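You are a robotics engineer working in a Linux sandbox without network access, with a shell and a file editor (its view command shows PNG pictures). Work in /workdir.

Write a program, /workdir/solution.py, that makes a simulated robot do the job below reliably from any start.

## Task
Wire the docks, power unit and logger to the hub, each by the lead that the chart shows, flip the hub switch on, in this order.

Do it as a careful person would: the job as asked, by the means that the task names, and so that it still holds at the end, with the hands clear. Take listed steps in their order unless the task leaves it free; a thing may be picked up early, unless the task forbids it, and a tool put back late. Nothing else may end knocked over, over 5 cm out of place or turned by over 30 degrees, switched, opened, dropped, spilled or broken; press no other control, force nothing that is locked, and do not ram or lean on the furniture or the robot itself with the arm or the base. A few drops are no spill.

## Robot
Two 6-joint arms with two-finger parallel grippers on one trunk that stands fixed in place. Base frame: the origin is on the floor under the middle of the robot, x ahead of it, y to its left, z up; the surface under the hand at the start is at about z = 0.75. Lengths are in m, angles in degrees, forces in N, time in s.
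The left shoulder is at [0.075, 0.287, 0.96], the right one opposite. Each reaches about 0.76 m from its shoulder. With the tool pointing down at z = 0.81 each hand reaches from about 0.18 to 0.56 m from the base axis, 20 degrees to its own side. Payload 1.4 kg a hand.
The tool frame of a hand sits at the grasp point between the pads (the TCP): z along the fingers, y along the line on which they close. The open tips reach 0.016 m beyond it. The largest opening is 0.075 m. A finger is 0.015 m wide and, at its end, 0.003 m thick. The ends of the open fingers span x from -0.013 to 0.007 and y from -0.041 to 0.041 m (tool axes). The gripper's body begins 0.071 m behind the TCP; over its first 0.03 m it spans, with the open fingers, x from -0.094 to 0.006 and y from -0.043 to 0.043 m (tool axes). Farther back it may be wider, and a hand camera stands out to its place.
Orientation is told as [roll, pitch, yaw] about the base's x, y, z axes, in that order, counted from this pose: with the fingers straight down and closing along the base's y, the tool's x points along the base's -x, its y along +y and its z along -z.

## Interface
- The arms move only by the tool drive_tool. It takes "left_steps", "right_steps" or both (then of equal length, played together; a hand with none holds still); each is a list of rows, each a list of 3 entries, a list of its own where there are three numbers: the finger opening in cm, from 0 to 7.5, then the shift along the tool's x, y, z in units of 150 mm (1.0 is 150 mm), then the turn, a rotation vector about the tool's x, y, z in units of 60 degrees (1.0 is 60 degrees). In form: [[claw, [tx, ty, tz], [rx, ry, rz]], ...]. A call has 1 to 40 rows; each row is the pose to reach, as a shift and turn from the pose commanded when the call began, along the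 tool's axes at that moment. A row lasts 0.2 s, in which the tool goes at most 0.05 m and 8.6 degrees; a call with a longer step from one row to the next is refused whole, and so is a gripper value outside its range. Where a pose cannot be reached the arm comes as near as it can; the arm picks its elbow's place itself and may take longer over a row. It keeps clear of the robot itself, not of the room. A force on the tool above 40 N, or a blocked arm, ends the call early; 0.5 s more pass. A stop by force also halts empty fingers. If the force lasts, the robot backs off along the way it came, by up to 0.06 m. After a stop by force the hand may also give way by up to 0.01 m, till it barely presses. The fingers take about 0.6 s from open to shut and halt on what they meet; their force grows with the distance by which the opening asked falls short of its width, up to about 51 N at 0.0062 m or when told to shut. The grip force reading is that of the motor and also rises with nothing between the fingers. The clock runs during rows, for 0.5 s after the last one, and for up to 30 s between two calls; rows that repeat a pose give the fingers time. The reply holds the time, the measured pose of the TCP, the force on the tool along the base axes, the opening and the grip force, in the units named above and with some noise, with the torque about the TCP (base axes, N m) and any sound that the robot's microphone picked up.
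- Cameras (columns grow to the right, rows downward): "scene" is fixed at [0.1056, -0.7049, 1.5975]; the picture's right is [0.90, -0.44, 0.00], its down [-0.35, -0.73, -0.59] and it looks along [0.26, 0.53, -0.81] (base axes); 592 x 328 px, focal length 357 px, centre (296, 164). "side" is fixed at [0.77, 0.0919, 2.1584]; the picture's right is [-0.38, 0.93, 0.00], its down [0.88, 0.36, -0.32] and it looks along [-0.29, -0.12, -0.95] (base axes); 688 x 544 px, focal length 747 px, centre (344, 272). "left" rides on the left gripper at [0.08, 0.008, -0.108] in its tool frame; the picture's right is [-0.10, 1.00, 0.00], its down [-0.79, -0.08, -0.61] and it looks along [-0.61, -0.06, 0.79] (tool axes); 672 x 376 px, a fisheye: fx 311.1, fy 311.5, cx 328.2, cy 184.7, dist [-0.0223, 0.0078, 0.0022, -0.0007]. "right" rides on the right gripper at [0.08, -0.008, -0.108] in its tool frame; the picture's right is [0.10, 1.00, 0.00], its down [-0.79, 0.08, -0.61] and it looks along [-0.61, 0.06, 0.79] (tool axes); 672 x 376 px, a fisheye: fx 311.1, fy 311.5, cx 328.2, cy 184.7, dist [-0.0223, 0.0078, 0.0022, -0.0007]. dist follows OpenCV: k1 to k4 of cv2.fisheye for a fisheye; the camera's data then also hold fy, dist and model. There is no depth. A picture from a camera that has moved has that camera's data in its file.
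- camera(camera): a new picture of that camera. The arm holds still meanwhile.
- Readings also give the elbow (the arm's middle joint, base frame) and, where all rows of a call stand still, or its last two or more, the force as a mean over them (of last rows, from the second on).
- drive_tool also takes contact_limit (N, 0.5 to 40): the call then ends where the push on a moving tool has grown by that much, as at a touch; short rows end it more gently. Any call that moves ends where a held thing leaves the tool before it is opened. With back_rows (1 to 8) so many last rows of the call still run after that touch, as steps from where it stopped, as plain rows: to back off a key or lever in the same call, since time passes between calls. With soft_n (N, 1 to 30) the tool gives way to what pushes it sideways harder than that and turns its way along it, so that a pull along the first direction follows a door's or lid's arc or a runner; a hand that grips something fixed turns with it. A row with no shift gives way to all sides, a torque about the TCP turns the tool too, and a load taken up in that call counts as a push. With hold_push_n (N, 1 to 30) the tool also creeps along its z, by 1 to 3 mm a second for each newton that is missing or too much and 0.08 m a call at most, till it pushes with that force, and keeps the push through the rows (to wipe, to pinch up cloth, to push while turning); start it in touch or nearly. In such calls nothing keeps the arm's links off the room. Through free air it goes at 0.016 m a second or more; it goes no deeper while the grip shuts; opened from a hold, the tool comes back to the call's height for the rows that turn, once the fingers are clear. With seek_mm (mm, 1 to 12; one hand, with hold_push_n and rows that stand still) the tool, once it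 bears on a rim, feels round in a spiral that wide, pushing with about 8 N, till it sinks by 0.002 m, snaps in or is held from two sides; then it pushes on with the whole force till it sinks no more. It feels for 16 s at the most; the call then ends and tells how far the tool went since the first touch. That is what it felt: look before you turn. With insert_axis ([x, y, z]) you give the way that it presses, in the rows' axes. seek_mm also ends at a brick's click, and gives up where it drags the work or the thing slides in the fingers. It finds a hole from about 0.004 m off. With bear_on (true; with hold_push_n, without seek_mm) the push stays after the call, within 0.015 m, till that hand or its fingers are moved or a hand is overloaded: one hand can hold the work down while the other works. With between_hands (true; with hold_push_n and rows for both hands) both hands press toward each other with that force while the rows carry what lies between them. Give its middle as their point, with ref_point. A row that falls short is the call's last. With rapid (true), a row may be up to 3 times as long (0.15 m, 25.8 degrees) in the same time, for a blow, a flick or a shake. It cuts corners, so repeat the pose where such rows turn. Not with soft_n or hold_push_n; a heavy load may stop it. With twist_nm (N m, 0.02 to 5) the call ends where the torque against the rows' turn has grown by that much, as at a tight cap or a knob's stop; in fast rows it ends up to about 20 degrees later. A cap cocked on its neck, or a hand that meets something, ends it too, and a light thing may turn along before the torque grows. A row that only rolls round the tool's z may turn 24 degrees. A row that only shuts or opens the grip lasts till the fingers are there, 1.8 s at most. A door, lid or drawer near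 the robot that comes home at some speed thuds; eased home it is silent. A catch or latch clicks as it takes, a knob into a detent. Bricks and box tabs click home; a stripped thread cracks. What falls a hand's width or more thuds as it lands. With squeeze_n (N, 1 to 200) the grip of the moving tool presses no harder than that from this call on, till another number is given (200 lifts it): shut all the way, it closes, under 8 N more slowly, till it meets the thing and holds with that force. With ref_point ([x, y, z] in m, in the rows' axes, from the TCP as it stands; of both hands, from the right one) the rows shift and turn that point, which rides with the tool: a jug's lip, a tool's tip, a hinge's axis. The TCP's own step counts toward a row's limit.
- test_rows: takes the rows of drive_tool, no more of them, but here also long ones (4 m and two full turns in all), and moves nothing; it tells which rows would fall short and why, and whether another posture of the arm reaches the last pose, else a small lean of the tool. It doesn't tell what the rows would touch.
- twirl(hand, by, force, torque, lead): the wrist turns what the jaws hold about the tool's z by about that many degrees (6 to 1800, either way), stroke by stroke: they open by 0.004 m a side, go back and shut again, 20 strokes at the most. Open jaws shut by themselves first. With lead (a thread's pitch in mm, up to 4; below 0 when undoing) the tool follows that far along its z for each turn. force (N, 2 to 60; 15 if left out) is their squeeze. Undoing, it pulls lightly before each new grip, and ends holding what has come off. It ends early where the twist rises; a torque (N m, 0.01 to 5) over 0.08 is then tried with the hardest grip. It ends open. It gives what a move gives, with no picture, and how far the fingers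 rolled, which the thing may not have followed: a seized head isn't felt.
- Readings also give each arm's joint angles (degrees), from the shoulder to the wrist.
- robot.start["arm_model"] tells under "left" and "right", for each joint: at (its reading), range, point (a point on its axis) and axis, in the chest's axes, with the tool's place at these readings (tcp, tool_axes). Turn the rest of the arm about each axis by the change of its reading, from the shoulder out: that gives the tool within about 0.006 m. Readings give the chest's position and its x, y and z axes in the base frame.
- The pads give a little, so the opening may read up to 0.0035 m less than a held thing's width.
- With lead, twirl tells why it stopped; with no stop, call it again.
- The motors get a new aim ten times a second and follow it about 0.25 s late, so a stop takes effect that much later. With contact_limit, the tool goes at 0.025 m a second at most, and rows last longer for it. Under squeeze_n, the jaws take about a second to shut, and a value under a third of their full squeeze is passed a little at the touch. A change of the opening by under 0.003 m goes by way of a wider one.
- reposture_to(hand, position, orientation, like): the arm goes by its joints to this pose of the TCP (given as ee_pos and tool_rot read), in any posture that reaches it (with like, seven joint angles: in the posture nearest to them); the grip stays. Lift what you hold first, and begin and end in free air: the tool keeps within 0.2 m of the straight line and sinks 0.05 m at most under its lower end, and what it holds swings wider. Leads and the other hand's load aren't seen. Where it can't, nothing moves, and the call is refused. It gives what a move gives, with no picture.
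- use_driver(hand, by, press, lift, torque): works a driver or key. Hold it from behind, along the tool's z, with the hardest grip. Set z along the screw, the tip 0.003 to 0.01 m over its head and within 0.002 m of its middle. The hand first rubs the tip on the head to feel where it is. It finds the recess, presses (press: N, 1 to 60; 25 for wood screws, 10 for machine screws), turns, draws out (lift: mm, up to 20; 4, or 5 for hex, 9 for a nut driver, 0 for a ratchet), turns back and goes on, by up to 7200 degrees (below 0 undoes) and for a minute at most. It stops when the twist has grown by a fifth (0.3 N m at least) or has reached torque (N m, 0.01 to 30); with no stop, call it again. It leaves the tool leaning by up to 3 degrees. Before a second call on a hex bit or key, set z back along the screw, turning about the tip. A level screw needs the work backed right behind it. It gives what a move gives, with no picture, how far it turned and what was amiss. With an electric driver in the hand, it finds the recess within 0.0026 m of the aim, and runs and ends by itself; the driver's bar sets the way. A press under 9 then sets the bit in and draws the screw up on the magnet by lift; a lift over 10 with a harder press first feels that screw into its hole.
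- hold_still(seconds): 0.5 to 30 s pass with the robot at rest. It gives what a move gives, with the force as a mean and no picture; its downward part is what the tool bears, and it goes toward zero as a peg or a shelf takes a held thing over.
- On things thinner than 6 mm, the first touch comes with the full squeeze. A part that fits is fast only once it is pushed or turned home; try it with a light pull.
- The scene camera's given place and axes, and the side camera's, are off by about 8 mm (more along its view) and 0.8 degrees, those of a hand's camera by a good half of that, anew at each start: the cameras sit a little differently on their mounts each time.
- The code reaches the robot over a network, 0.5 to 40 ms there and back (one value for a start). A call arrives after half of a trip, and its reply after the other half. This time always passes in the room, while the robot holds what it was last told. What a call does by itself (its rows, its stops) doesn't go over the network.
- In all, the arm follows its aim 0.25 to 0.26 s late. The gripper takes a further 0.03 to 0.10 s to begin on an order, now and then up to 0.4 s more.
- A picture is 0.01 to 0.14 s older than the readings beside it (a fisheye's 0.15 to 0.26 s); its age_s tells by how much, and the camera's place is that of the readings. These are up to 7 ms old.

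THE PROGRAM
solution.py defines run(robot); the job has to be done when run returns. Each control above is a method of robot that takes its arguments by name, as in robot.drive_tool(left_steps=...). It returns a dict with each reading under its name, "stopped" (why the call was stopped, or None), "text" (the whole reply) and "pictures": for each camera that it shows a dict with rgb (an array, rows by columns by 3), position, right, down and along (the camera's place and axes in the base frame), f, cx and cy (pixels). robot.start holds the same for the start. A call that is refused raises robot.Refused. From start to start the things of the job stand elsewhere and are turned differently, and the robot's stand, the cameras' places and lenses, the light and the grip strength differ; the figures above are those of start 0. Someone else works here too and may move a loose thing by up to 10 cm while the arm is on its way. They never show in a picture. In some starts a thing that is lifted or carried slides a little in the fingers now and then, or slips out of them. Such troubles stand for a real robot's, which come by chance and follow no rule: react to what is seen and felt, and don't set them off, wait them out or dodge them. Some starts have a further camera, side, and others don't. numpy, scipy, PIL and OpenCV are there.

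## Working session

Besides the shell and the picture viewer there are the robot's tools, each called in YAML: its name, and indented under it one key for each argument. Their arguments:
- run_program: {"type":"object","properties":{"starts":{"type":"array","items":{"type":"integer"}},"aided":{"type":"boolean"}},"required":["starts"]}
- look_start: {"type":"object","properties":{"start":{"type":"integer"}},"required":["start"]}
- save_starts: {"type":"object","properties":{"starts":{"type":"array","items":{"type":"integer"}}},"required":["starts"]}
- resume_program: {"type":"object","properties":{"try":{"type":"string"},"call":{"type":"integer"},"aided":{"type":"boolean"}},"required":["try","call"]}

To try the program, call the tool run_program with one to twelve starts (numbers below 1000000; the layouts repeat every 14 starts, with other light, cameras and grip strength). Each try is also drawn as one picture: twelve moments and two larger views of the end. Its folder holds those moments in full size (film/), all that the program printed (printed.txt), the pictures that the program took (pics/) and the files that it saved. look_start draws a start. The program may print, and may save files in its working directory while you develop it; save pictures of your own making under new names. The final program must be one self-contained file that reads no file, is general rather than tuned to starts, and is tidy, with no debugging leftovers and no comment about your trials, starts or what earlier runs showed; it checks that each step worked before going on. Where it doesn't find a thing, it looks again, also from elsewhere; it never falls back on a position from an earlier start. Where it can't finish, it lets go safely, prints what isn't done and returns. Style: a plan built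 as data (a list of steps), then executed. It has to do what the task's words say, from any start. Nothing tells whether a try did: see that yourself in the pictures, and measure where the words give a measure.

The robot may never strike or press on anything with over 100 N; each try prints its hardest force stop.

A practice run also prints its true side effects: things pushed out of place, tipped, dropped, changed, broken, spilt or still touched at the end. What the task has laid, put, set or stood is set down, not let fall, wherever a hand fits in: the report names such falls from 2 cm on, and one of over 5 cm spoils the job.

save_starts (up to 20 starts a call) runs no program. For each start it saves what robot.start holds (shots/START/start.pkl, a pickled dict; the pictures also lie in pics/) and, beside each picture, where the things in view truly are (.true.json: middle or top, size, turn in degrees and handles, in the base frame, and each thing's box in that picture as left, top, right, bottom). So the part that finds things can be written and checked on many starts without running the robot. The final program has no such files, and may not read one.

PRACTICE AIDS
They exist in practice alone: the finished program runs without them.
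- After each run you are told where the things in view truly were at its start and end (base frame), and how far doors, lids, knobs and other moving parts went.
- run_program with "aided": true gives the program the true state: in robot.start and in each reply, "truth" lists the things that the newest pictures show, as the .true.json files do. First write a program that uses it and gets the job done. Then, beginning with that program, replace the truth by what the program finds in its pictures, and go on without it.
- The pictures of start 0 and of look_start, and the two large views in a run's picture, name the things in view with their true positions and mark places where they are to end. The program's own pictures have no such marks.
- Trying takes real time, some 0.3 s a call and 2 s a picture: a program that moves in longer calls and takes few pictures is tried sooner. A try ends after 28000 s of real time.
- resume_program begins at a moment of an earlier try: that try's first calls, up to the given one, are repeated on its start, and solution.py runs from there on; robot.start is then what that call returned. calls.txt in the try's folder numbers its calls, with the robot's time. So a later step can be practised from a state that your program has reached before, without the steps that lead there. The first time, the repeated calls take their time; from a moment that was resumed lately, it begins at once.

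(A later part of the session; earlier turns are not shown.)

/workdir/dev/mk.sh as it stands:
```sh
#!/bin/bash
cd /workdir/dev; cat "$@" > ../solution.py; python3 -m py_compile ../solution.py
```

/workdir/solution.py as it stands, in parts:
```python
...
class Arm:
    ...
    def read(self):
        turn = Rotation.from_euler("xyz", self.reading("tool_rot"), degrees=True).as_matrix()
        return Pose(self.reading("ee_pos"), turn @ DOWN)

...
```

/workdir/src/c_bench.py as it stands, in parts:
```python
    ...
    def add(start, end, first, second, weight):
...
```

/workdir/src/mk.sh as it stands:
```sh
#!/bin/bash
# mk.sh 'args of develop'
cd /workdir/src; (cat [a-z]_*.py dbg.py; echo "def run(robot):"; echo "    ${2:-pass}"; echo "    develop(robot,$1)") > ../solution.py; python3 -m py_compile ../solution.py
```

```bash
cd /workdir; src/mk.sh ''; grep -n "KNOB_TOP\|popped" src/*.py; python3 -c "import pyflakes" ; cat > dev/names.py <<'E'
import ast,sys,builtins,symtable
src=open(sys.argv[1]).read()
t=symtable.symtable(src,'s','exec')
top={s.get_name() for s in t.get_symbols() if s.is_assigned() or s.is_imported() or s.is_namespace()}
used=set()
def walk(t):
    for s in t.get_symbols():
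        if s.is_referenced() and (s.is_global() or t.get_type()=='module'):
            used.add(s.get_name())
            if s.get_name() not in top and not hasattr(builtins,s.get_name()): print('undefined',s.get_name(),t.get_name())
    for c in t.get_children(): walk(c)
walk(t)
print('unused',sorted(top-used))
tree=ast.parse(src)
attrs={n.attr for n in ast.walk(tree) if isinstance(n,ast.Attribute) and isinstance(n.ctx,ast.Load)}
defs={f.name for c in ast.walk(tree) if isinstance(c,ast.ClassDef) for f in c.body if isinstance(f,ast.FunctionDef)}
stores={n.attr for n in ast.walk(tree) if isinstance(n,ast.Attribute) and isinstance(n.ctx,ast.Store)}
print('unused methods',sorted(d for d in defs-attrs if not d.startswith('__')))
print('unused attrs',sorted(stores-attrs))
own={n.attr for n in ast.walk(tree) if isinstance(n,ast.Attribute) and isinstance(n.ctx,ast.Load) and isinstance(n.value,ast.Name) and n.value.id in('self','arm','load','rig','giver','taker','watcher','picture','view','plug','job')}
cls={t.id for c in ast.walk(tree) if isinstance(c,ast.ClassDef) for f in c.body if isinstance(f,ast.Assign) for t in f.targets if isinstance(t,ast.Name)}
print('unknown attrs',sorted(own-defs-stores-cls))
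E
python3 dev/names.py solution.py; cat src/b_picture.py src/c_bench.py
```

```text
unused ['DEVICE_TOP', 'run']
unused methods ['calibrate', 'finish', 'switch_on']
unused attrs ['mouth']
unknown attrs []
# ---------------------------------------------------------------- pictures

PAINT = {"table": (125, 125, 118), "red": (150, 30, 30), "yellow": (180, 140, 25), "green": (25, 100, 45),
         "blue": (30, 60, 150), "white": (170, 170, 165), "black": (44, 46, 54), "orange": (190, 85, 25)}


def hues(log_rgb):
    """Red against green, yellow against blue, and lightness."""
    r, g, b = np.moveaxis(log_rgb, -1, 0)
    return np.stack([r - g, (r + g) / 2 - b, 0.2 * (r + g + b)], -1).astype(np.float32)


TINT = {name: hues(np.log(np.array(rgb) + 12.0) - np.log(np.array(PAINT["table"]) + 12.0))
        for name, rgb in PAINT.items()}


class Picture:
    """A picture with its lens; pose is the camera's place in the frame worked in."""

    def __init__(self, data):
        self.rgb = np.asarray(data["rgb"])
        axes = np.column_stack([data["right"], data["down"], data["along"]])
        self.given = self.pose = Pose(data["position"], Rotation.from_matrix(axes).as_matrix())
        self.focal = np.array([data["f"], data.get("fy", data["f"])], float)
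        self.centre = np.array([data["cx"], data["cy"]], float)
        self.dist = data.get("dist")
        self.log = cv2.GaussianBlur(np.log(self.rgb.astype(np.float32) + 12), (0, 0), 0.7)
        height, width = self.rgb.shape[:2]
        grid = np.stack(np.meshgrid(np.arange(0, width, 2), np.arange(0, height, 2)), -1)
        self.rays = (self.ray(grid) @ self.pose.R).astype(np.float32)
        inside = ((grid > 2) & (grid < [width - 4, height - 4])).all(-1) & (self.rays[..., 2] > 0.53)
        self.depth = np.where(inside, 9, 0).astype(np.float32)
        self.behind = {colour: ~inside for colour in PAINT}
        self.likeness = lru_cache(None)(self.colour_likeness)
        self.tool = None

    def bend(self, angle):
        a2, k = angle * angle, self.dist
        return 1 + a2 * (k[0] + a2 * (k[1] + a2 * (k[2] + a2 * k[3])))

    def project(self, points, pose=None):
        pose = self.pose if pose is None else pose
        d = (np.asarray(points) - pose.p) @ pose.R
        if self.dist is None:
            return self.centre + self.focal * d[..., :2] / np.maximum(d[..., 2:], 1e-3)
        radius = np.maximum(norm(d[..., :2]), 1e-9)
        angle = np.arctan2(radius, d[..., 2])
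        scale = angle * self.bend(np.minimum(angle, 1.4)) / radius
        return self.centre + self.focal * d[..., :2] * scale[..., None]

    def ray(self, pixels):
        m = (np.asarray(pixels, float) - self.centre) / self.focal
        if self.dist is None:
            return unit(np.concatenate([m, np.ones_like(m[..., :1])], -1)) @ self.pose.R.T
        bent = angle = np.maximum(norm(m), 1e-9)[..., None]
        for _ in range(4):
            angle = bent / self.bend(angle)
        return np.concatenate([m / bent * np.sin(angle), np.cos(angle)], -1) @ self.pose.R.T

    def sample(self, pixels, image=None):
        image = self.log if image is None else image
        flat = pixels.reshape(-1, 2).astype(np.float32)
        grid = np.pad(flat, ((0, 256 - len(flat) % 256), (0, 0))).reshape(-1, 256, 2)
        out = cv2.remap(image, grid, None, cv2.INTER_LINEAR, borderMode=cv2.BORDER_REPLICATE)
        return out.reshape((-1,) + image.shape[2:])[:len(flat)].reshape(pixels.shape[:-1] + image.shape[2:])

    def sees(self, pixels, distance=5.0):
        """Whether the view through these pixels is free for that distance."""
        column, row = np.moveaxis(np.rint(pixels / 2).astype(int), -1, 0)
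        return self.depth[row.clip(0, len(self.depth) - 1), column.clip(0, self.depth.shape[1] - 1)] > distance

    def cover(self, solid, place, colours, margin=0.0):
        """Notes that a solid of these colours stands in the view."""
        camera = place.inv() @ self.pose
        pixels = self.project(solid.points, camera)
        low = np.clip(pixels.min(0) / 2 - 12, 0, 9999).astype(int)
        high = np.clip(pixels.max(0) / 2 + 12, 0, 9999).astype(int)
        window = np.s_[low[1]:high[1], low[0]:high[0]]
        depth = solid.hit(camera.p, self.rays[window] @ camera.R.T.astype(np.float32), margin)
        self.depth[window] = np.minimum(self.depth[window], depth)
        for colour in colours:
            self.behind[colour][window] |= depth < 9

    def colour_likeness(self, colour):
        """For each pixel, from 0 to 1: how much it looks like a lead of this colour."""
        tones = hues(self.log)
        rays = self.rays @ self.pose.R.T
        spot = self.pose.p + rays * self.pose.p[2] / np.maximum(-rays[..., 2:], 1e-3)
        free = self.depth > 5
        table = free & (np.abs(spot[..., 0]) < 0.25) & (np.abs(spot[..., 1]) < 0.5)
        level = np.median(tones[::2, ::2][table if table.sum() > 500 else self.depth > 0], 0)
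        plain = np.where(free, tones[::2, ::2, 2], level[2])[::2, ::2]
        plain = cv2.medianBlur(np.clip(128 + 150 * (plain - level[2]), 0, 255).astype(np.uint8), 23)
        light = tones[..., 2] - level[2] - (cv2.resize(plain, tones.shape[1::-1]) - 128.0) / 150
        chroma = tones[..., :2] - level[:2]
        if colour == "black":
            like = -light / 0.3 - 0.4 - 3 * np.maximum(norm(chroma) - 0.25, 0)
        elif colour == "white":
            like = light / 0.12 - 0.1 - 5 * np.maximum(norm(chroma) - 0.15, 0)
        else:
            tint = TINT[colour][:2] / norm(TINT[colour][:2]) ** 2
            like = 2 * chroma @ tint - 2.5 * np.abs(chroma @ [tint[1], -tint[0]]) - 0.15
        return np.clip(like, 0, 1).astype(np.float32)

    def edge_offsets(self, pixels, normals, reach):
        """How far along its normal each run of pixels lies from an edge, and how clear that is."""
        steps = np.arange(-reach - 1, reach + 1.1, 0.5)
        profile = self.sample(pixels[:, None] + steps[:, None, None] * normals[:, None, None]).mean(2)
        slope, steps = norm(profile[:, 2:] - profile[:, :-2]), steps[1:-1]
        peaks = np.zeros_like(slope)
        peaks[:, 1:-1] = slope[:, 1:-1] * (slope[:, 1:-1] >= np.maximum(slope[:, 2:], slope[:, :-2]))
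        best = (np.minimum(peaks, 0.3) * np.exp(-(steps / reach) ** 2)).argmax(1).clip(1, len(steps) - 2)
        rows = np.arange(len(best))
        before, top, after = (slope[rows, best + k] for k in (-1, 0, 1))
        between = np.clip(0.5 * (before - after) / np.minimum(before - 2 * top + after, -1e-6), -1, 1)
        return steps[best] + 0.5 * between, peaks[rows, best]


# ---------------------------------------------------------------- the devices
# The bench frame lies on the table under the middle of the hub's row of sockets, with x
# toward the docks. The devices are screwed down in one set; where it stands is found by sight.

WORK_AREA = np.array([0.46, -0.07, 0.75])  # in the base frame: the search for the bench begins here
BEVEL = 0.0015
DOCK_Y = {"red": 0.15, "yellow": 0.05, "green": -0.05, "blue": -0.15}
UNIT_Y = {"power unit": 0.276, "logger": -0.276}
PORT_Y = {"POWER": 0.085, "1": 0.051, "2": 0.017, "3": -0.017, "4": -0.051, "DATA": -0.085}
HUB_TOP, DEVICE_TOP = 0.0268, 0.0257
HOUSINGS = np.array([[-0.0375, -0.1296, 0, 0.0237, 0.1296, HUB_TOP]]
                    + [[0.0551, y - 0.0368, 0, 0.0935, y + 0.0368, DEVICE_TOP] for y in DOCK_Y.values()]
                    + [[-0.0038, y - 0.0375, 0, 0.1056, y + 0.0375, DEVICE_TOP] for y in UNIT_Y.values()])
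MICE = np.array([[0.097, y - 0.037, 0, 0.212, y + 0.037, 0.045] for y in DOCK_Y.values()])
DEVICES = np.vstack([HOUSINGS, MICE])
SOCKETS = {**{name: np.array([0, y, HUB_TOP]) for name, y in PORT_Y.items()},
           **{name + " dock": np.array([0.0742, y, DEVICE_TOP]) for name, y in DOCK_Y.items()},
           **{name: np.array([0.0216, y, DEVICE_TOP]) for name, y in UNIT_Y.items()}}
MOUTHS = {"power unit": (0.0055, 0.0055), "logger": (0.0126, 0.0086), **{name + " dock": (0.0102, 0.0048) for name in DOCK_Y}}
MOUTH_RISE = 0.001  # a socket's dark mouth is seen this much above the housing's rounded edges
HOUSING_PAINT = ["black", *DOCK_Y, "white", "white"]
KNOB = np.array([-0.02, -0.122, 0, 0.012, -0.108, 0.041])
KNOB_ON, KNOB_TRAVEL = np.array([0, -0.115, 0.041]), 0.013 * X  # the middle of its top, and its way from OFF to there
CHART = np.array([0.21, -0.22, 0, 0.4, 0.22, 0.3])
SHADE = np.array([-0.042, -0.135, 0, 0.06, 0.135, 0.001]), np.array([0.03, -0.19, 0, 0.21, 0.19, 0.001])
MAINS_CORDS = np.array([[0.105, y - 0.016, 0, 0.16, y + 0.016, 0.015] for y in UNIT_Y.values()])
FIXTURES = np.vstack([DEVICES, KNOB, CHART, *SHADE, MAINS_CORDS])
FIXTURE_PAINT = ([[paint] for paint in HOUSING_PAINT] + [[paint, "white", "black"] for paint in DOCK_Y]
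                 + [["red", "yellow"], list(PAINT)] + [["black"]] * 4)


def housing_edges():
    """Short pieces of the housings' edges: middle, half length, both faces' normals, weight."""
    pieces = []

    def add(start, end, first, second, weight):
        start, end = (np.array(p) - BEVEL * (first + second) for p in (start, end))
        trim = 0.004 * unit(end - start)
        start, end = start + trim, end - trim
        count = max(1, round(norm(end - start) / 0.018))
        for k in range(count):
            step = (end - start) / count
            pieces.append([*(start + step * (k + 0.5)), *step / 2, *first, *second, weight])

    for (x0, y0, _, x1, y1, top), paint in zip(HOUSINGS, HOUSING_PAINT):
        add((x0, y0, 0), (x0, y1, 0), -Z, -X, 0.3)
        for x, ahead in ((x0, -X), (x1, X)):
            add((x, y0, top), (x, y1, top), Z, ahead, 1)
        for y, aside in ((y0, -Y), (y1, Y)):
            add((x0, y, top), (x1, y, top), Z, aside, 1)
            add((x0, y, 0), (x0, y, top), aside, -X, 1)
            if paint not in DOCK_Y:
                add((x1, y, 0), (x1, y, top), aside, X, 1)
    return np.array(pieces)


EDGES = housing_edges()


def hidden(points, eye, boxes):
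    """Which points these boxes hide from the eye."""
    ray = (eye - points)[:, None] + 1e-9
    a, b = (boxes[:, :3] + 0.002 - points[:, None]) / ray, (boxes[:, 3:] - 0.002 - points[:, None]) / ray
    enter, leave = np.minimum(a, b).max(-1), np.maximum(a, b).min(-1)
    return ((leave > enter) & (leave > 0) & (enter < 1)).any(1)


def visible_edges(picture):
    middle, half, first, second = np.split(EDGES[:, :12], 4, 1)
    view = unit(picture.pose.p - middle)
    facing = np.column_stack([(view * first).sum(1), (view * second).sum(1)])
    crease = facing.min(1) > 0
    out = unit(np.cross(half, view))
    out *= np.sign((out * (first + second)).sum(1))[:, None]
    out[crease] = unit(first + second)[crease]
    points = middle + BEVEL * out
    runs = picture.project(points[:, None] + half[:, None] * np.linspace(-0.8, 0.8, 7)[:, None])
    along = runs[:, -1] - runs[:, 0]
    keep = ((facing.max(1) > 0) & (np.abs(facing).min(1) > 0.12) & ~hidden(points, picture.pose.p, DEVICES)
            & (norm(along) > 3) & picture.sees(runs, norm(points - picture.pose.p)[:, None]).all(1))
    weight = EDGES[:, 12] * np.where(crease, 0.6, 1)
    return points[keep], runs[keep], unit(along[keep] @ [[0, 1], [-1, 0]]), weight[keep]


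def fit_camera(picture, guess, doubt, reaches):
    """Moves the camera until the housings' edges fall on the picture's.

    guess and doubt are its pose and covariance beforehand. Returns how many pieces agree, what
    share of those in view they are, and the information matrix of what was seen.
    """
    prior = np.linalg.inv(doubt)
    for reach in reaches:
        points, runs, normals, weight = visible_edges(picture)
        if len(points) < 8:
            return 0, 0.0, np.zeros((6, 6))
        offsets, strength = picture.edge_offsets(runs, normals, reach)
        found = runs[:, 3] + normals * offsets[:, None]
        weight = weight * np.minimum(strength / 0.12, 1) * (strength > 0.04)

        def misfit(pose):
            return ((picture.project(points, pose) - found) * normals).sum(1)

        for scale in np.array([0.6, 0.6, 0.3, 0.3]) * reach:
            miss = misfit(picture.pose)
            moved = picture.pose.nudged(1e-5 * np.eye(6)).inv() @ points
            slope = (dot(picture.project(moved, Pose()) - found, normals) - miss).T / 1e-5
            w = weight / (scale * (1 + (miss / scale) ** 2)) ** 2
            information = slope.T @ (slope * w[:, None])
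            pull = slope.T @ (w * miss) + prior @ picture.pose.minus(guess)
            picture.pose = picture.pose.nudged(-np.linalg.solve(information + prior, pull))
    agree = int(((np.abs(misfit(picture.pose)) < 0.8) & (weight > 0)).sum())
    return agree, agree / len(points), information


def centre_on_mouth(picture, socket, obstacle):
    """Turns the camera until the socket's mouth falls on its place. Returns whether that was seen, past the obstacle's corners."""
    middle, half = SOCKETS[socket] + MOUTH_RISE * Z, np.array([*MOUTHS.get(socket, (0, 0)), 0]) / 2
    sight, grid = middle - picture.pose.p, np.array([[x, y, 0] for x in np.linspace(-1, 1, 7) for y in np.linspace(-1, 1, 7)])
    mouth, box = middle + 0.85 * half * grid, np.concatenate([obstacle.min(0) - 0.002, obstacle.max(0) + 0.002])
    inside, ring = picture.project(mouth), picture.project(middle + (half + 0.004) * grid[np.abs(grid).max(1) == 1])
    if (socket not in MOUTHS or unit(sight)[2] > -0.17 or hidden(mouth, picture.pose.p, box[None]).any()
            or not picture.sees(ring, norm(sight) - 0.015).all()):
        return False
    unlike = np.minimum(norm(picture.log - np.median(picture.sample(ring), 0)), 1.2)
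    shifts = 0.25 * np.stack(np.meshgrid(range(-18, 19), range(-18, 19)), -1).reshape(-1, 1, 2)
    contrast = picture.sample(inside + shifts, unlike).mean(1) - 1.5 * picture.sample(ring + shifts, unlike).mean(1)
    best = (contrast - 0.003 * dot(shifts, shifts)[:, 0]).argmax()
    picture.mouth = shifts[best, 0], contrast[best]  #D
    if contrast[best] < 0.05 or np.abs(shifts[best]).max() > 4.4:
        return False
    turn = shortest_turn(picture.ray(picture.project(middle) + shifts[best, 0]), unit(sight))
    picture.pose = Pose(picture.pose.p, turn.as_matrix() @ picture.pose.R)
    return True


def match_bench(picture, doubt):
    """Moves the camera until the housings' tops fall on their colours; returns how well they do."""
    shares = np.array([[a, b, 1] for a in (0.1, 0.5, 0.9) for b in np.linspace(0.05, 0.95, 6)])
    points = (HOUSINGS[:, None, :3] + shares * (HOUSINGS[:, None, 3:] - HOUSINGS[:, None, :3])).reshape(-1, 3)
    tints = np.repeat([TINT[paint] for paint in HOUSING_PAINT], len(shares), 0)
    tones = hues(picture.log)
    tones -= np.median(tones[::2, ::2][picture.depth > 5], 0)

    def score(twists, _):
        pixels = picture.project(picture.pose.nudged(twists).inv() @ points, Pose())
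        match = np.minimum(dot(picture.sample(pixels, tones), tints) / dot(tints, tints), 0.8) - 0.3
        return 3 * (match * picture.sees(pixels)).sum(-1)

    twist, best = anneal(score, doubt, 14, first=20000)
    picture.pose = picture.pose.nudged(twist)
    return best

Traceback (most recent call last):
  File "<string>", line 1, in <module>
    import pyflakes
ModuleNotFoundError: No module named 'pyflakes'
```

```bash
cd /workdir; cat src/d_plug.py; cat dev/sm.py; nproc; free -m
```

```text
# ---------------------------------------------------------------- the plugs
# A plug's frame lies in the face of its body from which the metal end stands out. z points
# to the tip, x along the wide side.

BODY = 0.025
MIDDLE = np.array([0, 0, -BODY / 2])
CORD_END = np.array([0, 0, -0.035])
CORD = 0.29
END_FOR_END = Pose(2 * MIDDLE, about(Y, 180))


def prism_edges(width, thickness, bevel, z0, z1, taper=1.0):
    """The edges of a bevelled bar: both ends, and the normals of the faces on the left and right."""
    x, y = width / 2, thickness / 2
    ring = np.array([[x, y - bevel, 0], [x - bevel, y, 0], [bevel - x, y, 0], [-x, y - bevel, 0]])
    ring, after = np.vstack([ring, -ring]), np.roll(np.arange(8), -1)
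    low, high = taper * ring + z0 * Z, ring + z1 * Z
    faces, caps = unit(np.cross(low[after] - low, high - low)), np.tile(Z, (8, 1))
    return np.concatenate([np.stack(edges, 1) for edges in ((low[after], high[after], faces, faces[after]),
                                                            (high, high[after], caps, faces),
                                                            (low, low[after], faces, -caps))])


class Plug:
    """A kind of plug: width, thickness and bevel of its body and its metal end, and that end's length."""

    def __init__(self, name, body, metal, length):
        self.name, self.size, self.tip, self.round = name, np.array(body[:2]), length * Z, body[0] == body[1]
        parts = [prism_edges(*body, -BODY, 0), prism_edges(0.007, 0.007, 0.002, CORD_END[2], -BODY, 0.65),
                 prism_edges(*metal, 0, length)]
        self.edges, self.part = np.concatenate(parts), np.repeat([0, 1, 2], 24)
        self.corners, self.ends = np.unique(self.edges[:, :2].reshape(-1, 3).round(6), axis=0, return_inverse=True)
        self.crease = (np.abs(self.edges[:, 2:, 1]).max(1) > 0.9) & (self.part == 0) & (not self.round)
        self.body = np.array([[*-self.size / 2, -BODY], [*self.size / 2, 0]])
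        self.metal = np.array([[x * metal[0], 0, z * length] for x in (-0.3, 0, 0.3) for z in (0.2, 0.4, 0.6, 0.85)])


USB_A = Plug("USB-A", (0.0158, 0.0086, 0.0007), (0.012, 0.0045, 0.0003), 0.0095)
USB_C = Plug("USB-C", (0.0127, 0.008, 0.0006), (0.0085, 0.0028, 0.0008), 0.007)
USB_B = Plug("USB-B", (0.0147, 0.012, 0.0008), (0.012, 0.008, 0.002), 0.012)
BARREL = Plug("barrel", (0.0107, 0.0107, 0.0031), (0.0053, 0.0053, 0.0015), 0.010)


class View:
    """A picture made ready to judge poses of a plug near a place, in the frame that origin is the pose of.

    In a hand's shade a white plug looks like the table. There only what is unlike the tone at the place counts.
    """

    def __init__(self, picture, colour, place, origin=Pose(), slack=0.0007, in_hand=False):
        self.picture, self.camera = picture, origin.inv() @ picture.pose
        self.distance = norm(place - self.camera.p)
        scale = picture.focal[0] / self.distance
        self.slack = slack * scale
        behind, covered = (cv2.resize(mask.astype(np.uint8), picture.log.shape[1::-1], interpolation=cv2.INTER_NEAREST) > 0
                           for mask in (picture.behind[colour], picture.depth < self.distance + 0.01))
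        if in_hand and colour == "white":
            pixels = picture.project(place + RANDOM.normal(0, 0.003, (200, 3)), self.camera)
            free, tones = picture.sees(pixels, self.distance + 0.01), hues(picture.log)
            tones -= np.median(picture.sample(pixels[free] if free.sum() > 10 else pixels, tones), 0)
            like = -0.5 * np.clip(np.maximum(np.abs(tones[..., 2]) / 0.2 - 0.8, norm(tones[..., :2]) / 0.2 - 0.7), 0, 1)
        else:
            like = picture.likeness(colour) - 0.5
            block = np.ones((int(0.012 * scale) * 2 + 3,) * 2, np.uint8)
            behind |= cv2.morphologyEx((like > -0.2).astype(np.uint8), cv2.MORPH_OPEN, block) > 0
        known = ~np.where(like > 0, behind, covered)
        self.like = like * known
        self.weight, self.vivid = 0.1 if colour == "white" else 0.2, colour in DOCK_Y
        amounts = np.dstack([self.like, known, np.ones_like(like)])
        self.sums = (np.cumsum(amounts, 1) - amounts / 2).astype(np.float32)
        self.layers = np.dstack([picture.log, ~covered]).astype(np.float32)

    def evidence(self, plug, poses, shifts=0.0, blur=1.0):
        """For each pose: colour in the outline, its area in view, colour on the metal, sharp edges and all edges in view."""
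        seen = self.camera.inv() @ poses
        eye = seen.inv().p
        corners, metal = ((self.picture.project(seen @ points, Pose()) + shifts).astype(np.float32)
                          for points in (plug.corners, plug.metal))
        left, right = (eye @ plug.edges[:, k].T > dot(plug.edges[:, 0], plug.edges[:, k]) for k in (2, 3))
        pose, edge = np.nonzero(((left != right) | left & plug.crease) & (seen.p[:, 2:] > 0.08))
        start = corners[pose, plug.ends[2 * edge]]
        run, outline = corners[pose, plug.ends[2 * edge + 1]] - start, right[pose, edge] * 1.0 - left[pose, edge]
        pixels = start[:, None] + run[:, None] * np.linspace(0.1, 0.9, 5, dtype=np.float32)[:, None]

        def total(amount):
            return np.bincount(pose, amount, len(poses))

        middles = np.where([True, False], corners.mean(1)[pose, None], pixels)
        across = self.picture.sample(pixels, self.sums) - self.picture.sample(middles, self.sums)
        inside, plastic = outline * run[:, 1] * across.mean(1).T, plug.part[edge] < 2
        crossings = (plug.body[:, None, None] - plug.metal) / (eye[:, None] - plug.metal + 1e-9)
        enter, leave = crossings.min(0).max(-1), crossings.max(0).min(-1)
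        before, behind, like = (leave > enter) & (enter < 0), (leave > enter) & (enter > 0), self.picture.sample(metal, self.like)
        stray = (before * like + self.vivid * ~behind * np.maximum(like, 0)).mean(1) * total(inside[2] * ~plastic)
        aside = (blur * unit(run)[:, None, ::-1] * [1, -1]).astype(np.float32)
        one, two = (self.picture.sample(pixels + s * aside, self.layers) for s in (1, -1))
        free = one[..., 3] * two[..., 3]
        contrast = norm(np.einsum("nkc,nk->nc", (one - two)[..., :3], free)) / (free.sum(1) + 0.1)
        shown = np.where(outline != 0, 1, 0.4) * np.where(plastic, 1, 1 - behind.mean(1)[pose])
        length = shown * norm(run) * free.mean(1)
        return (total(inside[0] * plastic), total(inside[1] * plastic), stray,
                total(length * contrast / (contrast + 0.2 * blur)), total(length))

    def score(self, plug, poses, shifts=0.0, blur=1.0):
        colour, _, stray, sharp, length = self.evidence(plug, poses, shifts, blur)
        return self.weight * (colour - stray) + 0.6 * (sharp - 0.3 * length)

    def agreement(self, plug, pose):
        """How well the colour fills the outline, from -1 to 1, and how sharp the edges are, from 0 to 1."""
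        shifts = 0.5 * np.stack(np.meshgrid(range(-4, 5), range(-4, 5)), -1).reshape(-1, 1, 2)
        poses = pose.shifted(np.zeros((len(shifts), 3)))
        best = self.score(plug, poses, shifts).argmax()
        colour, area, _, sharp, length = (amount[best] for amount in self.evidence(plug, poses, shifts))
        return 2 * colour / max(area, 30), sharp / max(length, 30)


def fit_plug(plug, views, guess, spread, extra=lambda poses: 0, rounds=14, count=250):
    """The plug's pose near the guess, and its score.

    spread is the doubt of the body's middle along the plug's axes, and about them in degrees.
    """
    def poses(v):
        turn = spin(v[..., 3:6])
        return guess @ Pose(v[..., :3] + MIDDLE - turn @ MIDDLE, turn)

    def score(v, progress):
        tried = poses(v)
        return extra(tried) + sum(view.score(plug, tried, v[:, None, 6 + 2 * k:8 + 2 * k], max(1, 2.5 - 2.5 * progress))
                                  for k, view in enumerate(views))

    turns = np.radians(spread[3:]) * [1, 1, 0.01 if plug.round else 1]
    spread = np.concatenate([spread[:3], turns, np.repeat([view.slack for view in views], 2)])
    best, points = anneal(score, np.diag(spread ** 2), rounds, count, 3 * count)
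    return poses(best), points


def resting(plug):
    """A score for lying on the table, most likely flat."""
    def score(poses):
        low = (poses @ plug.corners)[..., 2].min(-1)
        rolled = np.minimum(np.abs(poses.x[:, 2]), np.abs(poses.y[:, 2]) + 0.08) * (not plug.round)
        tipped = np.hypot(poses.z[:, 2], rolled)
        return 8 * np.exp(-(tipped / 0.1) ** 2 - (low / 0.002) ** 2) - (np.minimum(low, 0) / 0.001) ** 2 - 2 * np.tanh(low / 0.01)
    return score


def fit_resting(plug, views, starts):
    """The pose and score of a loose plug near one of these starts, whichever way it is rolled."""
    def best_of(poses):
        return max((fit_plug(plug, views, pose, [0.002, 0.002, 0.002, 8, 8, 20], resting(plug), 12, 150) for pose in poses),
                   key=lambda fit: fit[1])

    first = best_of([*starts, starts[-1] @ END_FOR_END])
    if plug.round:
        return first
    return max(first, best_of(first[0] @ Pose(R=about(Z, roll)) for roll in (50, 90, 130)), key=lambda fit: fit[1])


def search_plugs(plug, colour, pictures, allowed, most):
    """Plugs of this colour in pictures from above, the likeliest first, each as score and pose."""
    yaws, heights = np.meshgrid(np.arange(0, 360, 20), [plug.size[1] / 2, 0.016, 0.032, 0.05, 0.075, 0.105])
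    turns = about(Z, yaws.ravel()) @ about(X, np.where(heights.ravel() > 0.01, 112, 90))
    views = [View(picture, colour, picture.pose.p * [1, 1, 0.1], slack=0.0012) for picture in pictures]
    seeds = []
    for view, picture in zip(views, pictures):
        blobs = uniform_filter(np.maximum(view.like, 0), 7) - uniform_filter(picture.likeness(colour), 25) / 2
        rows, columns = np.nonzero((blobs == maximum_filter(blobs, 15)) & (blobs > 0.03))
        rays = picture.ray(np.column_stack([columns, rows])[np.argsort(-blobs[rows, columns])])
        spots = picture.pose.p + rays[:, None] * ((picture.pose.p[2] - heights.ravel()) / np.maximum(-rays[:, 2:], 0.01))[..., None]
        for spot in spots[allowed(spots).any(1)][:12]:
            poses = Pose(spot - turns @ MIDDLE, turns)[allowed(spot)]
            scores = resting(plug)(poses) + sum(view.score(plug, poses, blur=2) for view in views)
            seeds.append((scores.max(), poses[scores.argmax()]))
    found = []
    for _, seed in sorted(seeds, key=lambda s: -s[0]):
        if len(found) < most and all(norm(seed @ MIDDLE - pose @ MIDDLE) > 0.015 for _, pose in found):
            fits = [fit_plug(plug, views, start, [0.003, 0.004, 0.003, 12, 12, 20], resting(plug), 9, 150)[::-1]
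                    for start in (seed, seed @ END_FOR_END)]
            found.append(max(fits, key=lambda fit: fit[0]))
    return sorted(found, key=lambda fit: -fit[0])


def slack_lead(start, out, end, into):
    """Points along a lead that leaves its two ends in these directions."""
    t, reach = np.linspace(0, 1, 30)[:, None], np.linspace(0.02, 0.25, 24)[:, None, None]
    curves = ((1 - t) ** 3 * start + 3 * t * (1 - t) ** 2 * (start + reach * out)
              + 3 * t * t * (1 - t) * (end + reach * into) + t ** 3 * end)
    curves[..., 2] = np.maximum(curves[..., 2], 0.002)
    return curves[np.abs(norm(np.diff(curves, axis=1)).sum(1) - CORD).argmin()]


def trace_lead(curve, colour, pictures):
    """Bends the curve onto the lead in these pictures."""
    t = np.linspace(0, np.pi, len(curve))[:, None]
    bumps, maps = np.sin(t * [1, 2, 3]) * np.sin(t) ** 0.7, []
    for picture in pictures:
        view = View(picture, colour, curve.mean(0))
        away = cv2.distanceTransform((view.like < 0.01).astype(np.uint8), cv2.DIST_L2, 3)
        maps.append(np.where(view.like == 0, np.minimum(away, 4), away))

    def score(v, progress):
        curves = curve + bumps @ v.reshape(-1, 3, 3)
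        seen = sum(np.exp(-picture.sample(picture.project(curves), away) / (12 - 8 * progress)).sum(-1)
                   for picture, away in zip(pictures, maps))
        stretch = norm(np.diff(curves, axis=1)).sum(1) - CORD
        return seen - (stretch / 0.015) ** 2 + 200 * np.minimum(curves[..., 2], 0).sum(-1)

    bends = anneal(score, np.diag(np.repeat([0.035, 0.02, 0.012], 3) ** 2), 14, 300, 2000)[0]
    return curve + bumps @ bends.reshape(3, 3)

import sys,glob,re,collections
for d in sorted(glob.glob(f'/workdir/runs/{int(sys.argv[1]):03d}_start*')):
    if len(sys.argv)>3 and d.split('start')[-1] not in sys.argv[3:]: continue
    print(d.split('/')[-1]); out=[];cur=None
    for l in open(d+'/notes.txt'):
        m=re.match(r'\[(\d+) (\d+)s\] (.*)',l)
        if not m: continue
        n,t,x=m.groups()
        if x.startswith('-----'): w=x.split(); cur=[' '.join([w[1]]+w[3:-1])+('*' if w[-1]=='True' else '')+f'@{n}']; out.append(cur)
        elif x.startswith('===== 7'): cur=[f'switch@{n}']; out.append(cur)
        elif cur is None: continue
        elif x.startswith('search'): cur.append('s')
        elif x.startswith('inspect'): cur.append('i')
        elif x.startswith('gap'): cur.append('G')
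        elif x.startswith('taken'): cur.append('H')
        elif x.startswith('press'): cur.append('p')
        elif x.startswith('wiggle'): cur.append('w')
        elif x.startswith('home'): cur.append('h')
        elif x.startswith('lay out'): cur.append('O')
        elif x.startswith('lay down'): cur.append('D')
        elif x.startswith('unplug'): cur.append('U')
        elif x.startswith('knob'): cur.append('k')
        elif x.startswith('slid '): cur.append('S')
        elif x.startswith('seated?'): cur.append('?')
        elif x.startswith('no plan'): cur.append('N')
        elif x.startswith('STUCK'): cur.append(' STUCK ')
        elif 'heard' in x:
            h=x.split('heard:')[1].strip()
            cur.append('!' if 'snap' in h and 'pop' not in h else f'<{h[:22]} {n}>')
        elif x.startswith('TROUBLE'):
            k=[v for key,v in (('not fit','gap'),('no longer','moved'),('not found','lost'),('no hand can take','notake'),('no free way','noway'),('cannot go','obstr'),('no room','noroom'),('turned in','turned'),('did not go','miss'),('left the tool','slip'),('blocked','blocked'),('force','FORCE'),('view','view')) if key in x]
            cur.append(f'[{k[0] if k else x[8:40]} {n}]')
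        elif x.startswith('FAILED'): cur.append(' FAILED')
        elif 'robot:' in x and ('leant' in x or 'struck' in x or 'bump' in x): cur.append(f'<LEAN {n}>')
    for c in out:
        s=''.join(c[1:])
        if (len(sys.argv)>2 and sys.argv[2]=='a') or not re.fullmatch(r's+i{1,2}GH{0,2}ph*w?h*!h?',s): print('  ',c[0],s[:300])
2
               total        used        free      shared  buff/cache   available
Mem:            3984         419        2672          13        1149        3565
Swap:              0           0           0
```

run_program:
  starts: [16,17,18,19,20,21]

```text
start 16: the program ran to its end; ended at 2173 s after 2074 calls; force stops 0; side effects: none; picture: runs/031_start16/film.png
truly, at the start (base frame, m): red lead middle [0.317, 0.222, 0.752]; red plug middle [0.365, 0.065, 0.754], turned -163.0 degrees; red plug middle [0.27, 0.378, 0.754], turned 14.0 degrees; yellow lead middle [0.251, -0.175, 0.752]; yellow plug middle [0.265, -0.011, 0.754], turned -5.0 degrees; yellow plug middle [0.238, -0.339, 0.754], turned 175.0 degrees; green lead middle [0.306, 0.115, 0.753]; green plug middle [0.312, -0.05, 0.754], turned -178.0 degrees; green plug middle [0.31, 0.279, 0.755], turned -3.0 degrees; blue lead middle [0.33, -0.307, 0.752]; blue plug middle [0.336, -0.142, 0.754], turned -2.0 degrees; blue plug middle [0.323, -0.471, 0.754], turned 178.0 degrees; black lead middle [0.428, 0.124, 0.753]; black plug middle [0.405, -0.039, 0.755], turned 172.0 degrees; black plug middle [0.452, 0.288, 0.755], turned -8.0 degrees; white lead middle [0.417, -0.269, 0.753]
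truly, at the end (base frame, m): red lead middle [0.546, 0.047, 0.815]; red plug middle [0.488, 0.011, 0.791], turned 180.0 degrees; red plug middle [0.563, 0.11, 0.792], turned -178.0 degrees; yellow lead middle [0.529, 0.009, 0.839]; yellow plug middle [0.488, -0.023, 0.791], turned 0.0 degrees; yellow plug middle [0.564, 0.01, 0.793], turned 0.0 degrees; green lead middle [0.553, -0.101, 0.823]; green plug middle [0.488, -0.057, 0.791], turned -179.0 degrees; green plug middle [0.563, -0.09, 0.792], turned 179.0 degrees; blue lead middle [0.553, -0.117, 0.846]; blue plug middle [0.488, -0.091, 0.791], turned 178.0 degrees; blue plug middle [0.563, -0.19, 0.792], turned 1.0 degrees; black lead middle [0.484, 0.164, 0.831]; black plug middle [0.488, 0.046, 0.791], turned 166.0 degrees; black plug middle [0.509, 0.235, 0.792], turned 123.0 degrees; white lead middle [0.51, -0.22, 0.861]
seated 12 calls 2074 time 3222 cpu 284 MB 421

start 17: the program ran to its end; ended at 1884 s after 1664 calls; force stops 0; side effects: none; picture: runs/031_start17/film.png
truly, at the start (base frame, m): red lead middle [0.354, 0.172, 0.752]; red plug middle [0.367, 0.008, 0.754], turned -175.0 degrees; red plug middle [0.34, 0.335, 0.754], turned 5.0 degrees; yellow lead middle [0.245, -0.224, 0.752]; yellow plug middle [0.236, -0.059, 0.754], turned 3.0 degrees; yellow plug middle [0.255, -0.388, 0.754], turned -177.0 degrees; green lead middle [0.319, 0.243, 0.752]; green plug middle [0.339, 0.08, 0.754], turned -166.0 degrees; green plug middle [0.316, 0.406, 0.754], turned 0.0 degrees; blue lead middle [0.319, -0.28, 0.752]; blue plug middle [0.336, -0.116, 0.754], turned -6.0 degrees; blue plug middle [0.301, -0.443, 0.754], turned 174.0 degrees; black lead middle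 [0.288, 0.192, 0.753]; black plug middle [0.303, 0.027, 0.755], turned -174.0 degrees; black plug middle [0.274, 0.356, 0.755], turned 7.0 degrees; white lead middle [0.409, -0.264, 0.753]
truly, at the end (base frame, m): red lead middle [0.54, 0.049, 0.867]; red plug middle [0.488, 0.011, 0.791], turned 179.0 degrees; red plug middle [0.562, 0.11, 0.793], turned 179.0 degrees; yellow lead middle [0.54, 0.005, 0.81]; yellow plug middle [0.488, -0.023, 0.791], turned -179.0 degrees; yellow plug middle [0.563, 0.01, 0.793], turned 179.0 degrees; green lead middle [0.556, -0.048, 0.82]; green plug middle [0.488, -0.058, 0.791], turned 180.0 degrees; green plug middle [0.563, -0.09, 0.792], turned -1.0 degrees; blue lead middle [0.526, -0.148, 0.874]; blue plug middle [0.487, -0.091, 0.791], turned -2.0 degrees; blue plug middle [0.564, -0.19, 0.793], turned -2.0 degrees; black lead middle [0.495, 0.14, 0.866]; black plug middle [0.487, 0.045, 0.791], turned 165.0 degrees; black plug middle [0.509, 0.235, 0.791], turned -59.0 degrees; white lead middle [0.511, -0.219, 0.866]
seated 12 calls 1664 time 2618 cpu 291 MB 424

start 18: the program ran to its end; ended at 1919 s after 1779 calls; force stops 0; side effects: none; picture: runs/031_start18/film.png
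truly, at the start (base frame, m): red lead middle [0.416, 0.067, 0.754]; red plug middle [0.354, -0.085, 0.754], turned 160.0 degrees; red plug middle [0.467, 0.222, 0.754], turned -15.0 degrees; yellow lead middle [0.383, -0.378, 0.752]; yellow plug middle [0.382, -0.213, 0.754], turned 1.0 degrees; yellow plug middle [0.385, -0.542, 0.754], turned -179.0 degrees; green lead middle [0.29, 0.105, 0.752]; green plug middle [0.292, -0.06, 0.754], turned -180.0 degrees; green plug middle [0.29, 0.269, 0.754], turned 0.0 degrees; blue lead middle [0.291, -0.241, 0.752]; blue plug middle [0.251, -0.081, 0.754], turned 14.0 degrees; blue plug middle [0.329, -0.4, 0.754], turned -166.0 degrees; black lead middle [0.427, 0.167, 0.753]; black plug middle [0.441, 0.003, 0.755], turned -174.0 degrees; black plug middle [0.429, 0.332, 0.755], turned -4.0 degrees; white lead middle [0.445, -0.36, 0.753]
truly, at the end (base frame, m): red lead middle [0.557, -0.001, 0.836]; red plug middle [0.488, -0.04, 0.791], turned 0.0 degrees; red plug middle [0.563, 0.06, 0.792], turned 1.0 degrees; yellow lead middle [0.54, -0.044, 0.823]; yellow plug middle [0.489, -0.073, 0.791], turned 1.0 degrees; yellow plug middle [0.563, -0.04, 0.792], turned 1.0 degrees; green lead middle [0.561, -0.142, 0.809]; green plug middle [0.488, -0.107, 0.791], turned 180.0 degrees; green plug middle [0.559, -0.141, 0.794], turned -179.0 degrees; blue lead middle [0.547, -0.186, 0.827]; blue plug middle [0.488, -0.141, 0.792], turned 0.0 degrees; blue plug middle [0.563, -0.24, 0.792], turned -1.0 degrees; black lead middle [0.5, 0.083, 0.863]; black plug middle [0.488, -0.005, 0.791], turned 150.0 degrees; black plug middle [0.51, 0.185, 0.791], turned 30.0 degrees; white lead middle [0.509, -0.253, 0.834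]
seated 12 calls 1779 time 2816 cpu 257 MB 424

start 19: the program ran to its end; ended at 3976 s after 3578 calls; force stops 2, the hardest at 41 N; side effects: none; picture: runs/031_start19/film.png
truly, at the start (base frame, m): red lead middle [0.376, 0.118, 0.752]; red plug middle [0.377, -0.047, 0.754], turned -180.0 degrees; red plug middle [0.375, 0.282, 0.754], turned 0.0 degrees; yellow lead middle [0.269, -0.348, 0.757]; yellow plug middle [0.298, -0.185, 0.755], turned -9.0 degrees; yellow plug middle [0.246, -0.51, 0.754], turned 171.0 degrees; green lead middle [0.312, 0.112, 0.752]; green plug middle [0.32, -0.053, 0.754], turned -177.0 degrees; green plug middle [0.305, 0.276, 0.754], turned 3.0 degrees; blue lead middle [0.277, -0.234, 0.752]; blue plug middle [0.286, -0.07, 0.754], turned -3.0 degrees; blue plug middle [0.266, -0.398, 0.754], turned 177.0 degrees; black lead middle [0.402, 0.026, 0.753]; black plug middle [0.376, -0.137, 0.755], turned 171.0 degrees; black plug middle [0.429, 0.189, 0.755], turned -9.0 degrees; white lead middle [0.41, -0.383, 0.753]
truly, at the end (base frame, m): red lead middle [0.577, -0.062, 0.821]; red plug middle [0.488, -0.089, 0.791], turned -1.0 degrees; red plug middle [0.568, 0.01, 0.793], turned 3.0 degrees; yellow lead middle [0.545, -0.13, 0.806]; yellow plug middle [0.488, -0.122, 0.791], turned 0.0 degrees; yellow plug middle [0.568, -0.091, 0.794], turned -178.0 degrees; green lead middle [0.534, -0.137, 0.832]; green plug middle [0.487, -0.157, 0.792], turned 0.0 degrees; green plug middle [0.563, -0.19, 0.792], turned 179.0 degrees; blue lead middle [0.521, -0.264, 0.822]; blue plug middle [0.488, -0.191, 0.791], turned 0.0 degrees; blue plug middle [0.563, -0.29, 0.792], turned 177.0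 degrees; black lead middle [0.535, 0.03, 0.833]; black plug middle [0.489, -0.055, 0.791], turned 76.0 degrees; black plug middle [0.51, 0.135, 0.791], turned 91.0 degrees; white lead middle [0.495, -0.308, 0.82]
failed at 7 the switch did not go to ON
seated 12 calls 3578 time 5291 cpu 558 MB 441

start 20: the program ran to its end; ended at 2022 s after 1940 calls; force stops 0; side effects: none; picture: runs/031_start20/film.png
truly, at the start (base frame, m): red lead middle [0.312, 0.044, 0.752]; red plug middle [0.32, -0.119, 0.754], turned -173.0 degrees; red plug middle [0.309, 0.208, 0.754], turned 2.0 degrees; yellow lead middle [0.337, -0.246, 0.754]; yellow plug middle [0.396, -0.093, 0.754], turned -19.0 degrees; yellow plug middle [0.29, -0.402, 0.754], turned 168.0 degrees; green lead middle [0.339, 0.122, 0.752]; green plug middle [0.344, -0.042, 0.754], turned -172.0 degrees; green plug middle [0.352, 0.285, 0.754], turned -6.0 degrees; blue lead middle [0.321, -0.346, 0.752]; blue plug middle [0.305, -0.182, 0.754], turned 10.0 degrees; blue plug middle [0.314, -0.51, 0.754], turned 171.0 degrees; black lead middle [0.47, 0.065, 0.753]; black plug middle [0.469, -0.101, 0.755], turned 179.0 degrees; black plug middle [0.472, 0.23, 0.755], turned -1.0 degrees; white lead middle [0.467, -0.403, 0.753]
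truly, at the end (base frame, m): red lead middle [0.604, -0.066, 0.838]; red plug middle [0.537, -0.088, 0.792], turned 180.0 degrees; red plug middle [0.612, 0.011, 0.792], turned -180.0 degrees; yellow lead middle [0.58, -0.074, 0.801]; yellow plug middle [0.538, -0.122, 0.791], turned -2.0 degrees; yellow plug middle [0.614, -0.089, 0.793], turned -1.0 degrees; green lead middle [0.589, -0.123, 0.834]; green plug middle [0.537, -0.156, 0.792], turned -179.0 degrees; green plug middle [0.613, -0.189, 0.792], turned 177.0 degrees; blue lead middle [0.607, -0.209, 0.851]; blue plug middle [0.537, -0.191, 0.792], turned 179.0 degrees; blue plug middle [0.614, -0.289, 0.793], turned 178.0 degrees; black lead middle [0.55, 0.041, 0.867]; black plug middle [0.537, -0.054, 0.791], turned 77.0 degrees; black plug middle [0.559, 0.135, 0.791], turned 106.0 degrees; white lead middle [0.558, -0.319, 0.812]
seated 12 calls 1940 time 3171 cpu 259 MB 420

start 21: the program ran to its end; ended at 7727 s after 6429 calls; force stops 1, the hardest at 40 N; side effects: ww black lead a on the floor; picture: runs/031_start21/film.png
truly, at the start (base frame, m): red lead middle [0.452, 0.1, 0.752]; red plug middle [0.41, -0.059, 0.754], turned 166.0 degrees; red plug middle [0.491, 0.259, 0.754], turned -14.0 degrees; yellow lead middle [0.46, -0.307, 0.753]; yellow plug middle [0.45, -0.142, 0.754], turned 9.0 degrees; yellow plug middle [0.503, -0.466, 0.754], turned -171.0 degrees; green lead middle [0.313, 0.02, 0.752]; green plug middle [0.289, -0.143, 0.754], turned 171.0 degrees; green plug middle [0.338, 0.182, 0.754], turned -9.0 degrees; blue lead middle [0.348, -0.313, 0.752]; blue plug middle [0.361, -0.149, 0.754], turned -5.0 degrees; blue plug middle [0.334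, -0.477, 0.754], turned 175.0 degrees; black lead middle [0.437, 0.107, 0.754]; black plug middle [0.474, -0.054, 0.755], turned -169.0 degrees; black plug middle [0.407, 0.269, 0.755], turned 9.0 degrees; white lead middle [0.463, -0.415, 0.753]
truly, at the end (base frame, m): red lead middle [0.6, -0.064, 0.861]; red plug middle [0.537, -0.088, 0.791], turned 1.0 degrees; red plug middle [0.612, 0.011, 0.792], turned 0.0 degrees; yellow lead middle [0.598, -0.144, 0.804]; yellow plug middle [0.538, -0.123, 0.791], turned 1.0 degrees; yellow plug middle [0.612, -0.089, 0.792], turned -180.0 degrees; green lead middle [0.601, -0.145, 0.808]; green plug middle [0.538, -0.156, 0.791], turned -179.0 degrees; green plug middle [0.613, -0.189, 0.792], turned 179.0 degrees; blue lead middle [0.611, -0.212, 0.809]; blue plug middle [0.538, -0.19, 0.791], turned -179.0 degrees; blue plug middle [0.613, -0.289, 0.792], turned 179.0 degrees; black lead middle [0.276, -0.046, 0.023]; black plug middle [0.309, 0.082, 0.006], turned 16.0 degrees; black plug middle [0.162, -0.041, 0.053], turned 42.0 degrees; white lead middle [0.571, -0.304, 0.812]
failed at 5 the black lead could not be wired
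seated 10 calls 6429 time 11578 cpu 1253 MB 511
```

```bash
cd /workdir/dev; python3 sm.py 31 x
```

```text
031_start16
   green green dock@290 siGHpwph!h
   red red dock@478 siGHHpwph!h
   blue 4@600 siGpwpwph!h
   blue blue dock@701 siiG[noroom 739]HHpwh!h
   black power unit@925 siiisiiisiisiiisiiiisiiiiisi[lost 1055] STUCK 
   black power unit*@1060 UG<pop 1076>Oph!h
   black power unit@1117 siiisiiiiisiiiisiisiiGHp!h
   white DATA@1287 siisiGHpwphhhwhhhpwphhwhhphhhwhh[miss 1513]phwphhhwhhphhwhpwhhhphhwhh[miss 1673]pwphhwhhphhhwhhphwhhphhhwhh[miss 1833]HHph!h
   switch@2035 kSk
031_start17
   yellow 2@63 siisiisiiiissiiissiisis[lost 142]siiiisisiiiissiississ[lost 216] STUCK 
   yellow 2*@221 siisiiGOHpwpwpwh!h
   green 3@423 si[moved 436]siGHph!h
   red red dock@698 siiiisisssisis[lost 764] STUCK 
   red red dock*@769 UG<pop 787>Op!h
   blue blue dock@996 siiiGHHpwpwpwpwpwh!h
   black power unit@1301 ssiissiGHHp!h
   switch@1625 kSk
031_start18
   red red dock@409 siiiiisiiisiiiiissiiiiss[lost 531] STUCK 
   red red dock*@536 UG<pop 552>Oph!h
   blue blue dock@771 siiGHHpwpwpwpwpw[miss 971]pwpwpwpwpwh!h
   black POWER@1160 siiisisiisiiiisiisiiiii[lost 1271] STUCK 
   black POWER*@1276 UG<pop 1294>Oph!h
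   black POWER@1331 siiiiisiGHph!h
   white DATA@1439 siGOHHpwpwph!h
   white DATA@1593 siGHpwpwpwpwphh!h
   switch@1742 kSk
031_start19
   yellow yellow dock@138 siGHHHpwph!h
   green green dock@347 siG[noroom 383]HHph!h
   blue blue dock@711 siiG[gap 763]HHphhhhwh!h
   white DATA@990 siiGH[turned 1065][gap 1088]HH[turned 1162][gap 1183]DsiGOHHph!h
   switch@1409 k[FORCE 1433]<pop 1439>k[the switch was not seen 1442]k[the switch was not seen 1449]k[the switch was not seen 1456]k[the switch was not seen 1463]k[the switch was not seen 1470] FAILED??????????????????UGUG
   blue blue dock@1615 sssiiiisisiii<pop 1672>ss[lost 1676] STUCK ????????????????UG
   green green dock*@1790 U<pop 1802>GO<pop 1811>[turned 1829][noroom 1842]NDsiG[gap 1883]siG[gap 1916]siG[gap 1943]sssiissiisisss[lost 2006]sissiissiiiiisiisiiiss[lost 2097] STUCK ??????????????UGUGUGUGUGUG
   green 3*@2336 ssssiiiisiisssisii[lost 2422]sisssiiiississiisi[lost 2499] STUCK 
   green 3*@2504 siGOHph!h
   green 3@2579 siiississisii[lost 2652] STUCK 
   green 3*@2657 UG<pop 2677>Opw[FORCE 2709]p!h<pop 2742>????????????????UG[gap 2852]
   green 3@2856 siiiiisiiiii[moved 2909]siiiisiiiisiG[turned 3000]NDsisisiissssss[lost 3081]sisiisssssss[lost 3140] STUCK 
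   green 3*@3145 siGOHHph!h
031_start20
   green 3@266 siGphhhhwhhhhphhhhwhhh!h
   green green dock@379 siG[gap 408]siGHph!h
   black POWER@835 siiiiGph!h
   white DATA@970 siGHHpwph!h
   white logger@1096 siisiisiisisiisiGHHphhhwhhhphhhwhhhphhhwhhphhhwhhhphhhw[miss 1430]HHpwhpwphhwhhh[turned 1598]phhhhwhhhphhhwhphhwphhwhhhphhwhh[miss 1770][gap 1795]DsiiGHph!h
   switch@1901 kSk
031_start21
   green 3@245 sisiiGph!h
   blue 4@571 siGphhhhwhhhhphhh!h
   blue blue dock@671 sssiG[gap 726]HHp!h
   black POWER@822 siiGOND<thud, thud 871>siiiiisiiiisiiiisiiiiisiiiisiiiiisiiisisiG[gap 1031]siG[gap 1061]siG[gap 1089]siisiisiisiiiisiiiisiiiiiisiiisisii[lost 1217] STUCK 
   black POWER*@1222 siiiiisiisiiiisiiisiiiisiiiisiiiissiiii[lost 1377]siisiiiisisisiiiisiiisiisiiisi[lost 1500] STUCK 
   black POWER*@1505 siisiiiisisiiiiisiiiisiiiiiisiiiisisiiii[lost 1663]siisiisisiiisiiiiissiiisiiisii[lost 1788] STUCK 
   black POWER*@1793 siiiiisiisiiisiiiiisiisiiisiisiiiiiisiiii[lost 1956]siiisisi[moved 1994]siisiisisisiisiiiisiiiiiisiiii[moved 2112]siiiisiiiisisiisiisiisiiisiisiii[lost 2241] STUCK 
   black POWER*@2246 siisisiiisisiisiiisssii[lost 2333]siiiisiiiisiisiisii[moved 2420]sisiissiisiiiiisisiiiiisiiiis[lost 2538] STUCK 
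   black POWER*@2543 siiisisiiiisiiiisiiG[gap 2642]siiisiisisiisiiiisiissiiiisiiii[lost 2772]siisiissisisiiiiiisiiiiiisiiiis[lost 2880] STUCK 
   black POWER*@2885 siiiiiisiisiisiiisiisiisissii[lost 3018]siiisiiiiisiiiiiisiisiiiisiiisiiisiiisii[lost 3169] STUCK 
   black POWER*@3174 siiisiiiisiiisiiiisiissiiiisisii[lost 3308]siisiisiiisiiiisiisiiiisiiisisi[lost 3436] STUCK 
   black POWER*@3441 siiiisiisiisiiisiisisiiiisi[noway 3561]siiiisii[moved 3603]siiiiiisiiiiiisiiiiiisiiisiisiiiisiiiisiisi[lost 3767]siiiiisiiiisiii[moved 3838]sisiiisiiiiiisiiiisiisiiisiisiiiiisiiii[lost 4008] STUCK 
   black POWER*@4013 siisiiisiiiiisiisiiiisiiiisiisiiiisii[lost 4146]siiiisi[moved 4179]siiisiiiiisiisiiisiiiiiisiisiiiissii[lost 4348] STUCK 
   black POWER*@4353 siisiiisiisiiiiisiisiiissisii[moved 4491]siisiisiisiissiiiisiiisiiis[lost 4621]sisiisiisiiiiiisiiiissiiiiiisiiiiiisiii[lost 4775] STUCK 
   black POWER*@4780 siiisiisiiiiisii[moved 4849]siisiiiiissiiiiisiiiiiisiiiisiisis[lost 4992]sisiiiiissiiiiiisiiisiiiisiisiisii[lost 5137] STUCK 
   black POWER*@5142 sisiiiiiisiisiiisiiisiiiisiiisiiiisiiii[lost 5313]sisiisiiisiiiisiiiisiiiissiiisiiii[lost 5472] STUCK 
   black POWER*@5477 siiiisiisiisiisiisiiiisiiiiiissiiii[lost 5630]siiiisiiiisiiisiisiisiiiisiN[notake 5746] STUCK  FAILED
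   white DATA@5754 siiGHHphhhhwhhhh<pop 5886>pwhhhhphhhhwhhhhphhhhwhh!h????????????UGUGUGUGUG
   white logger@6185 ssiGHHpwpwpwpwph!h
   switch@6390 kSk
```

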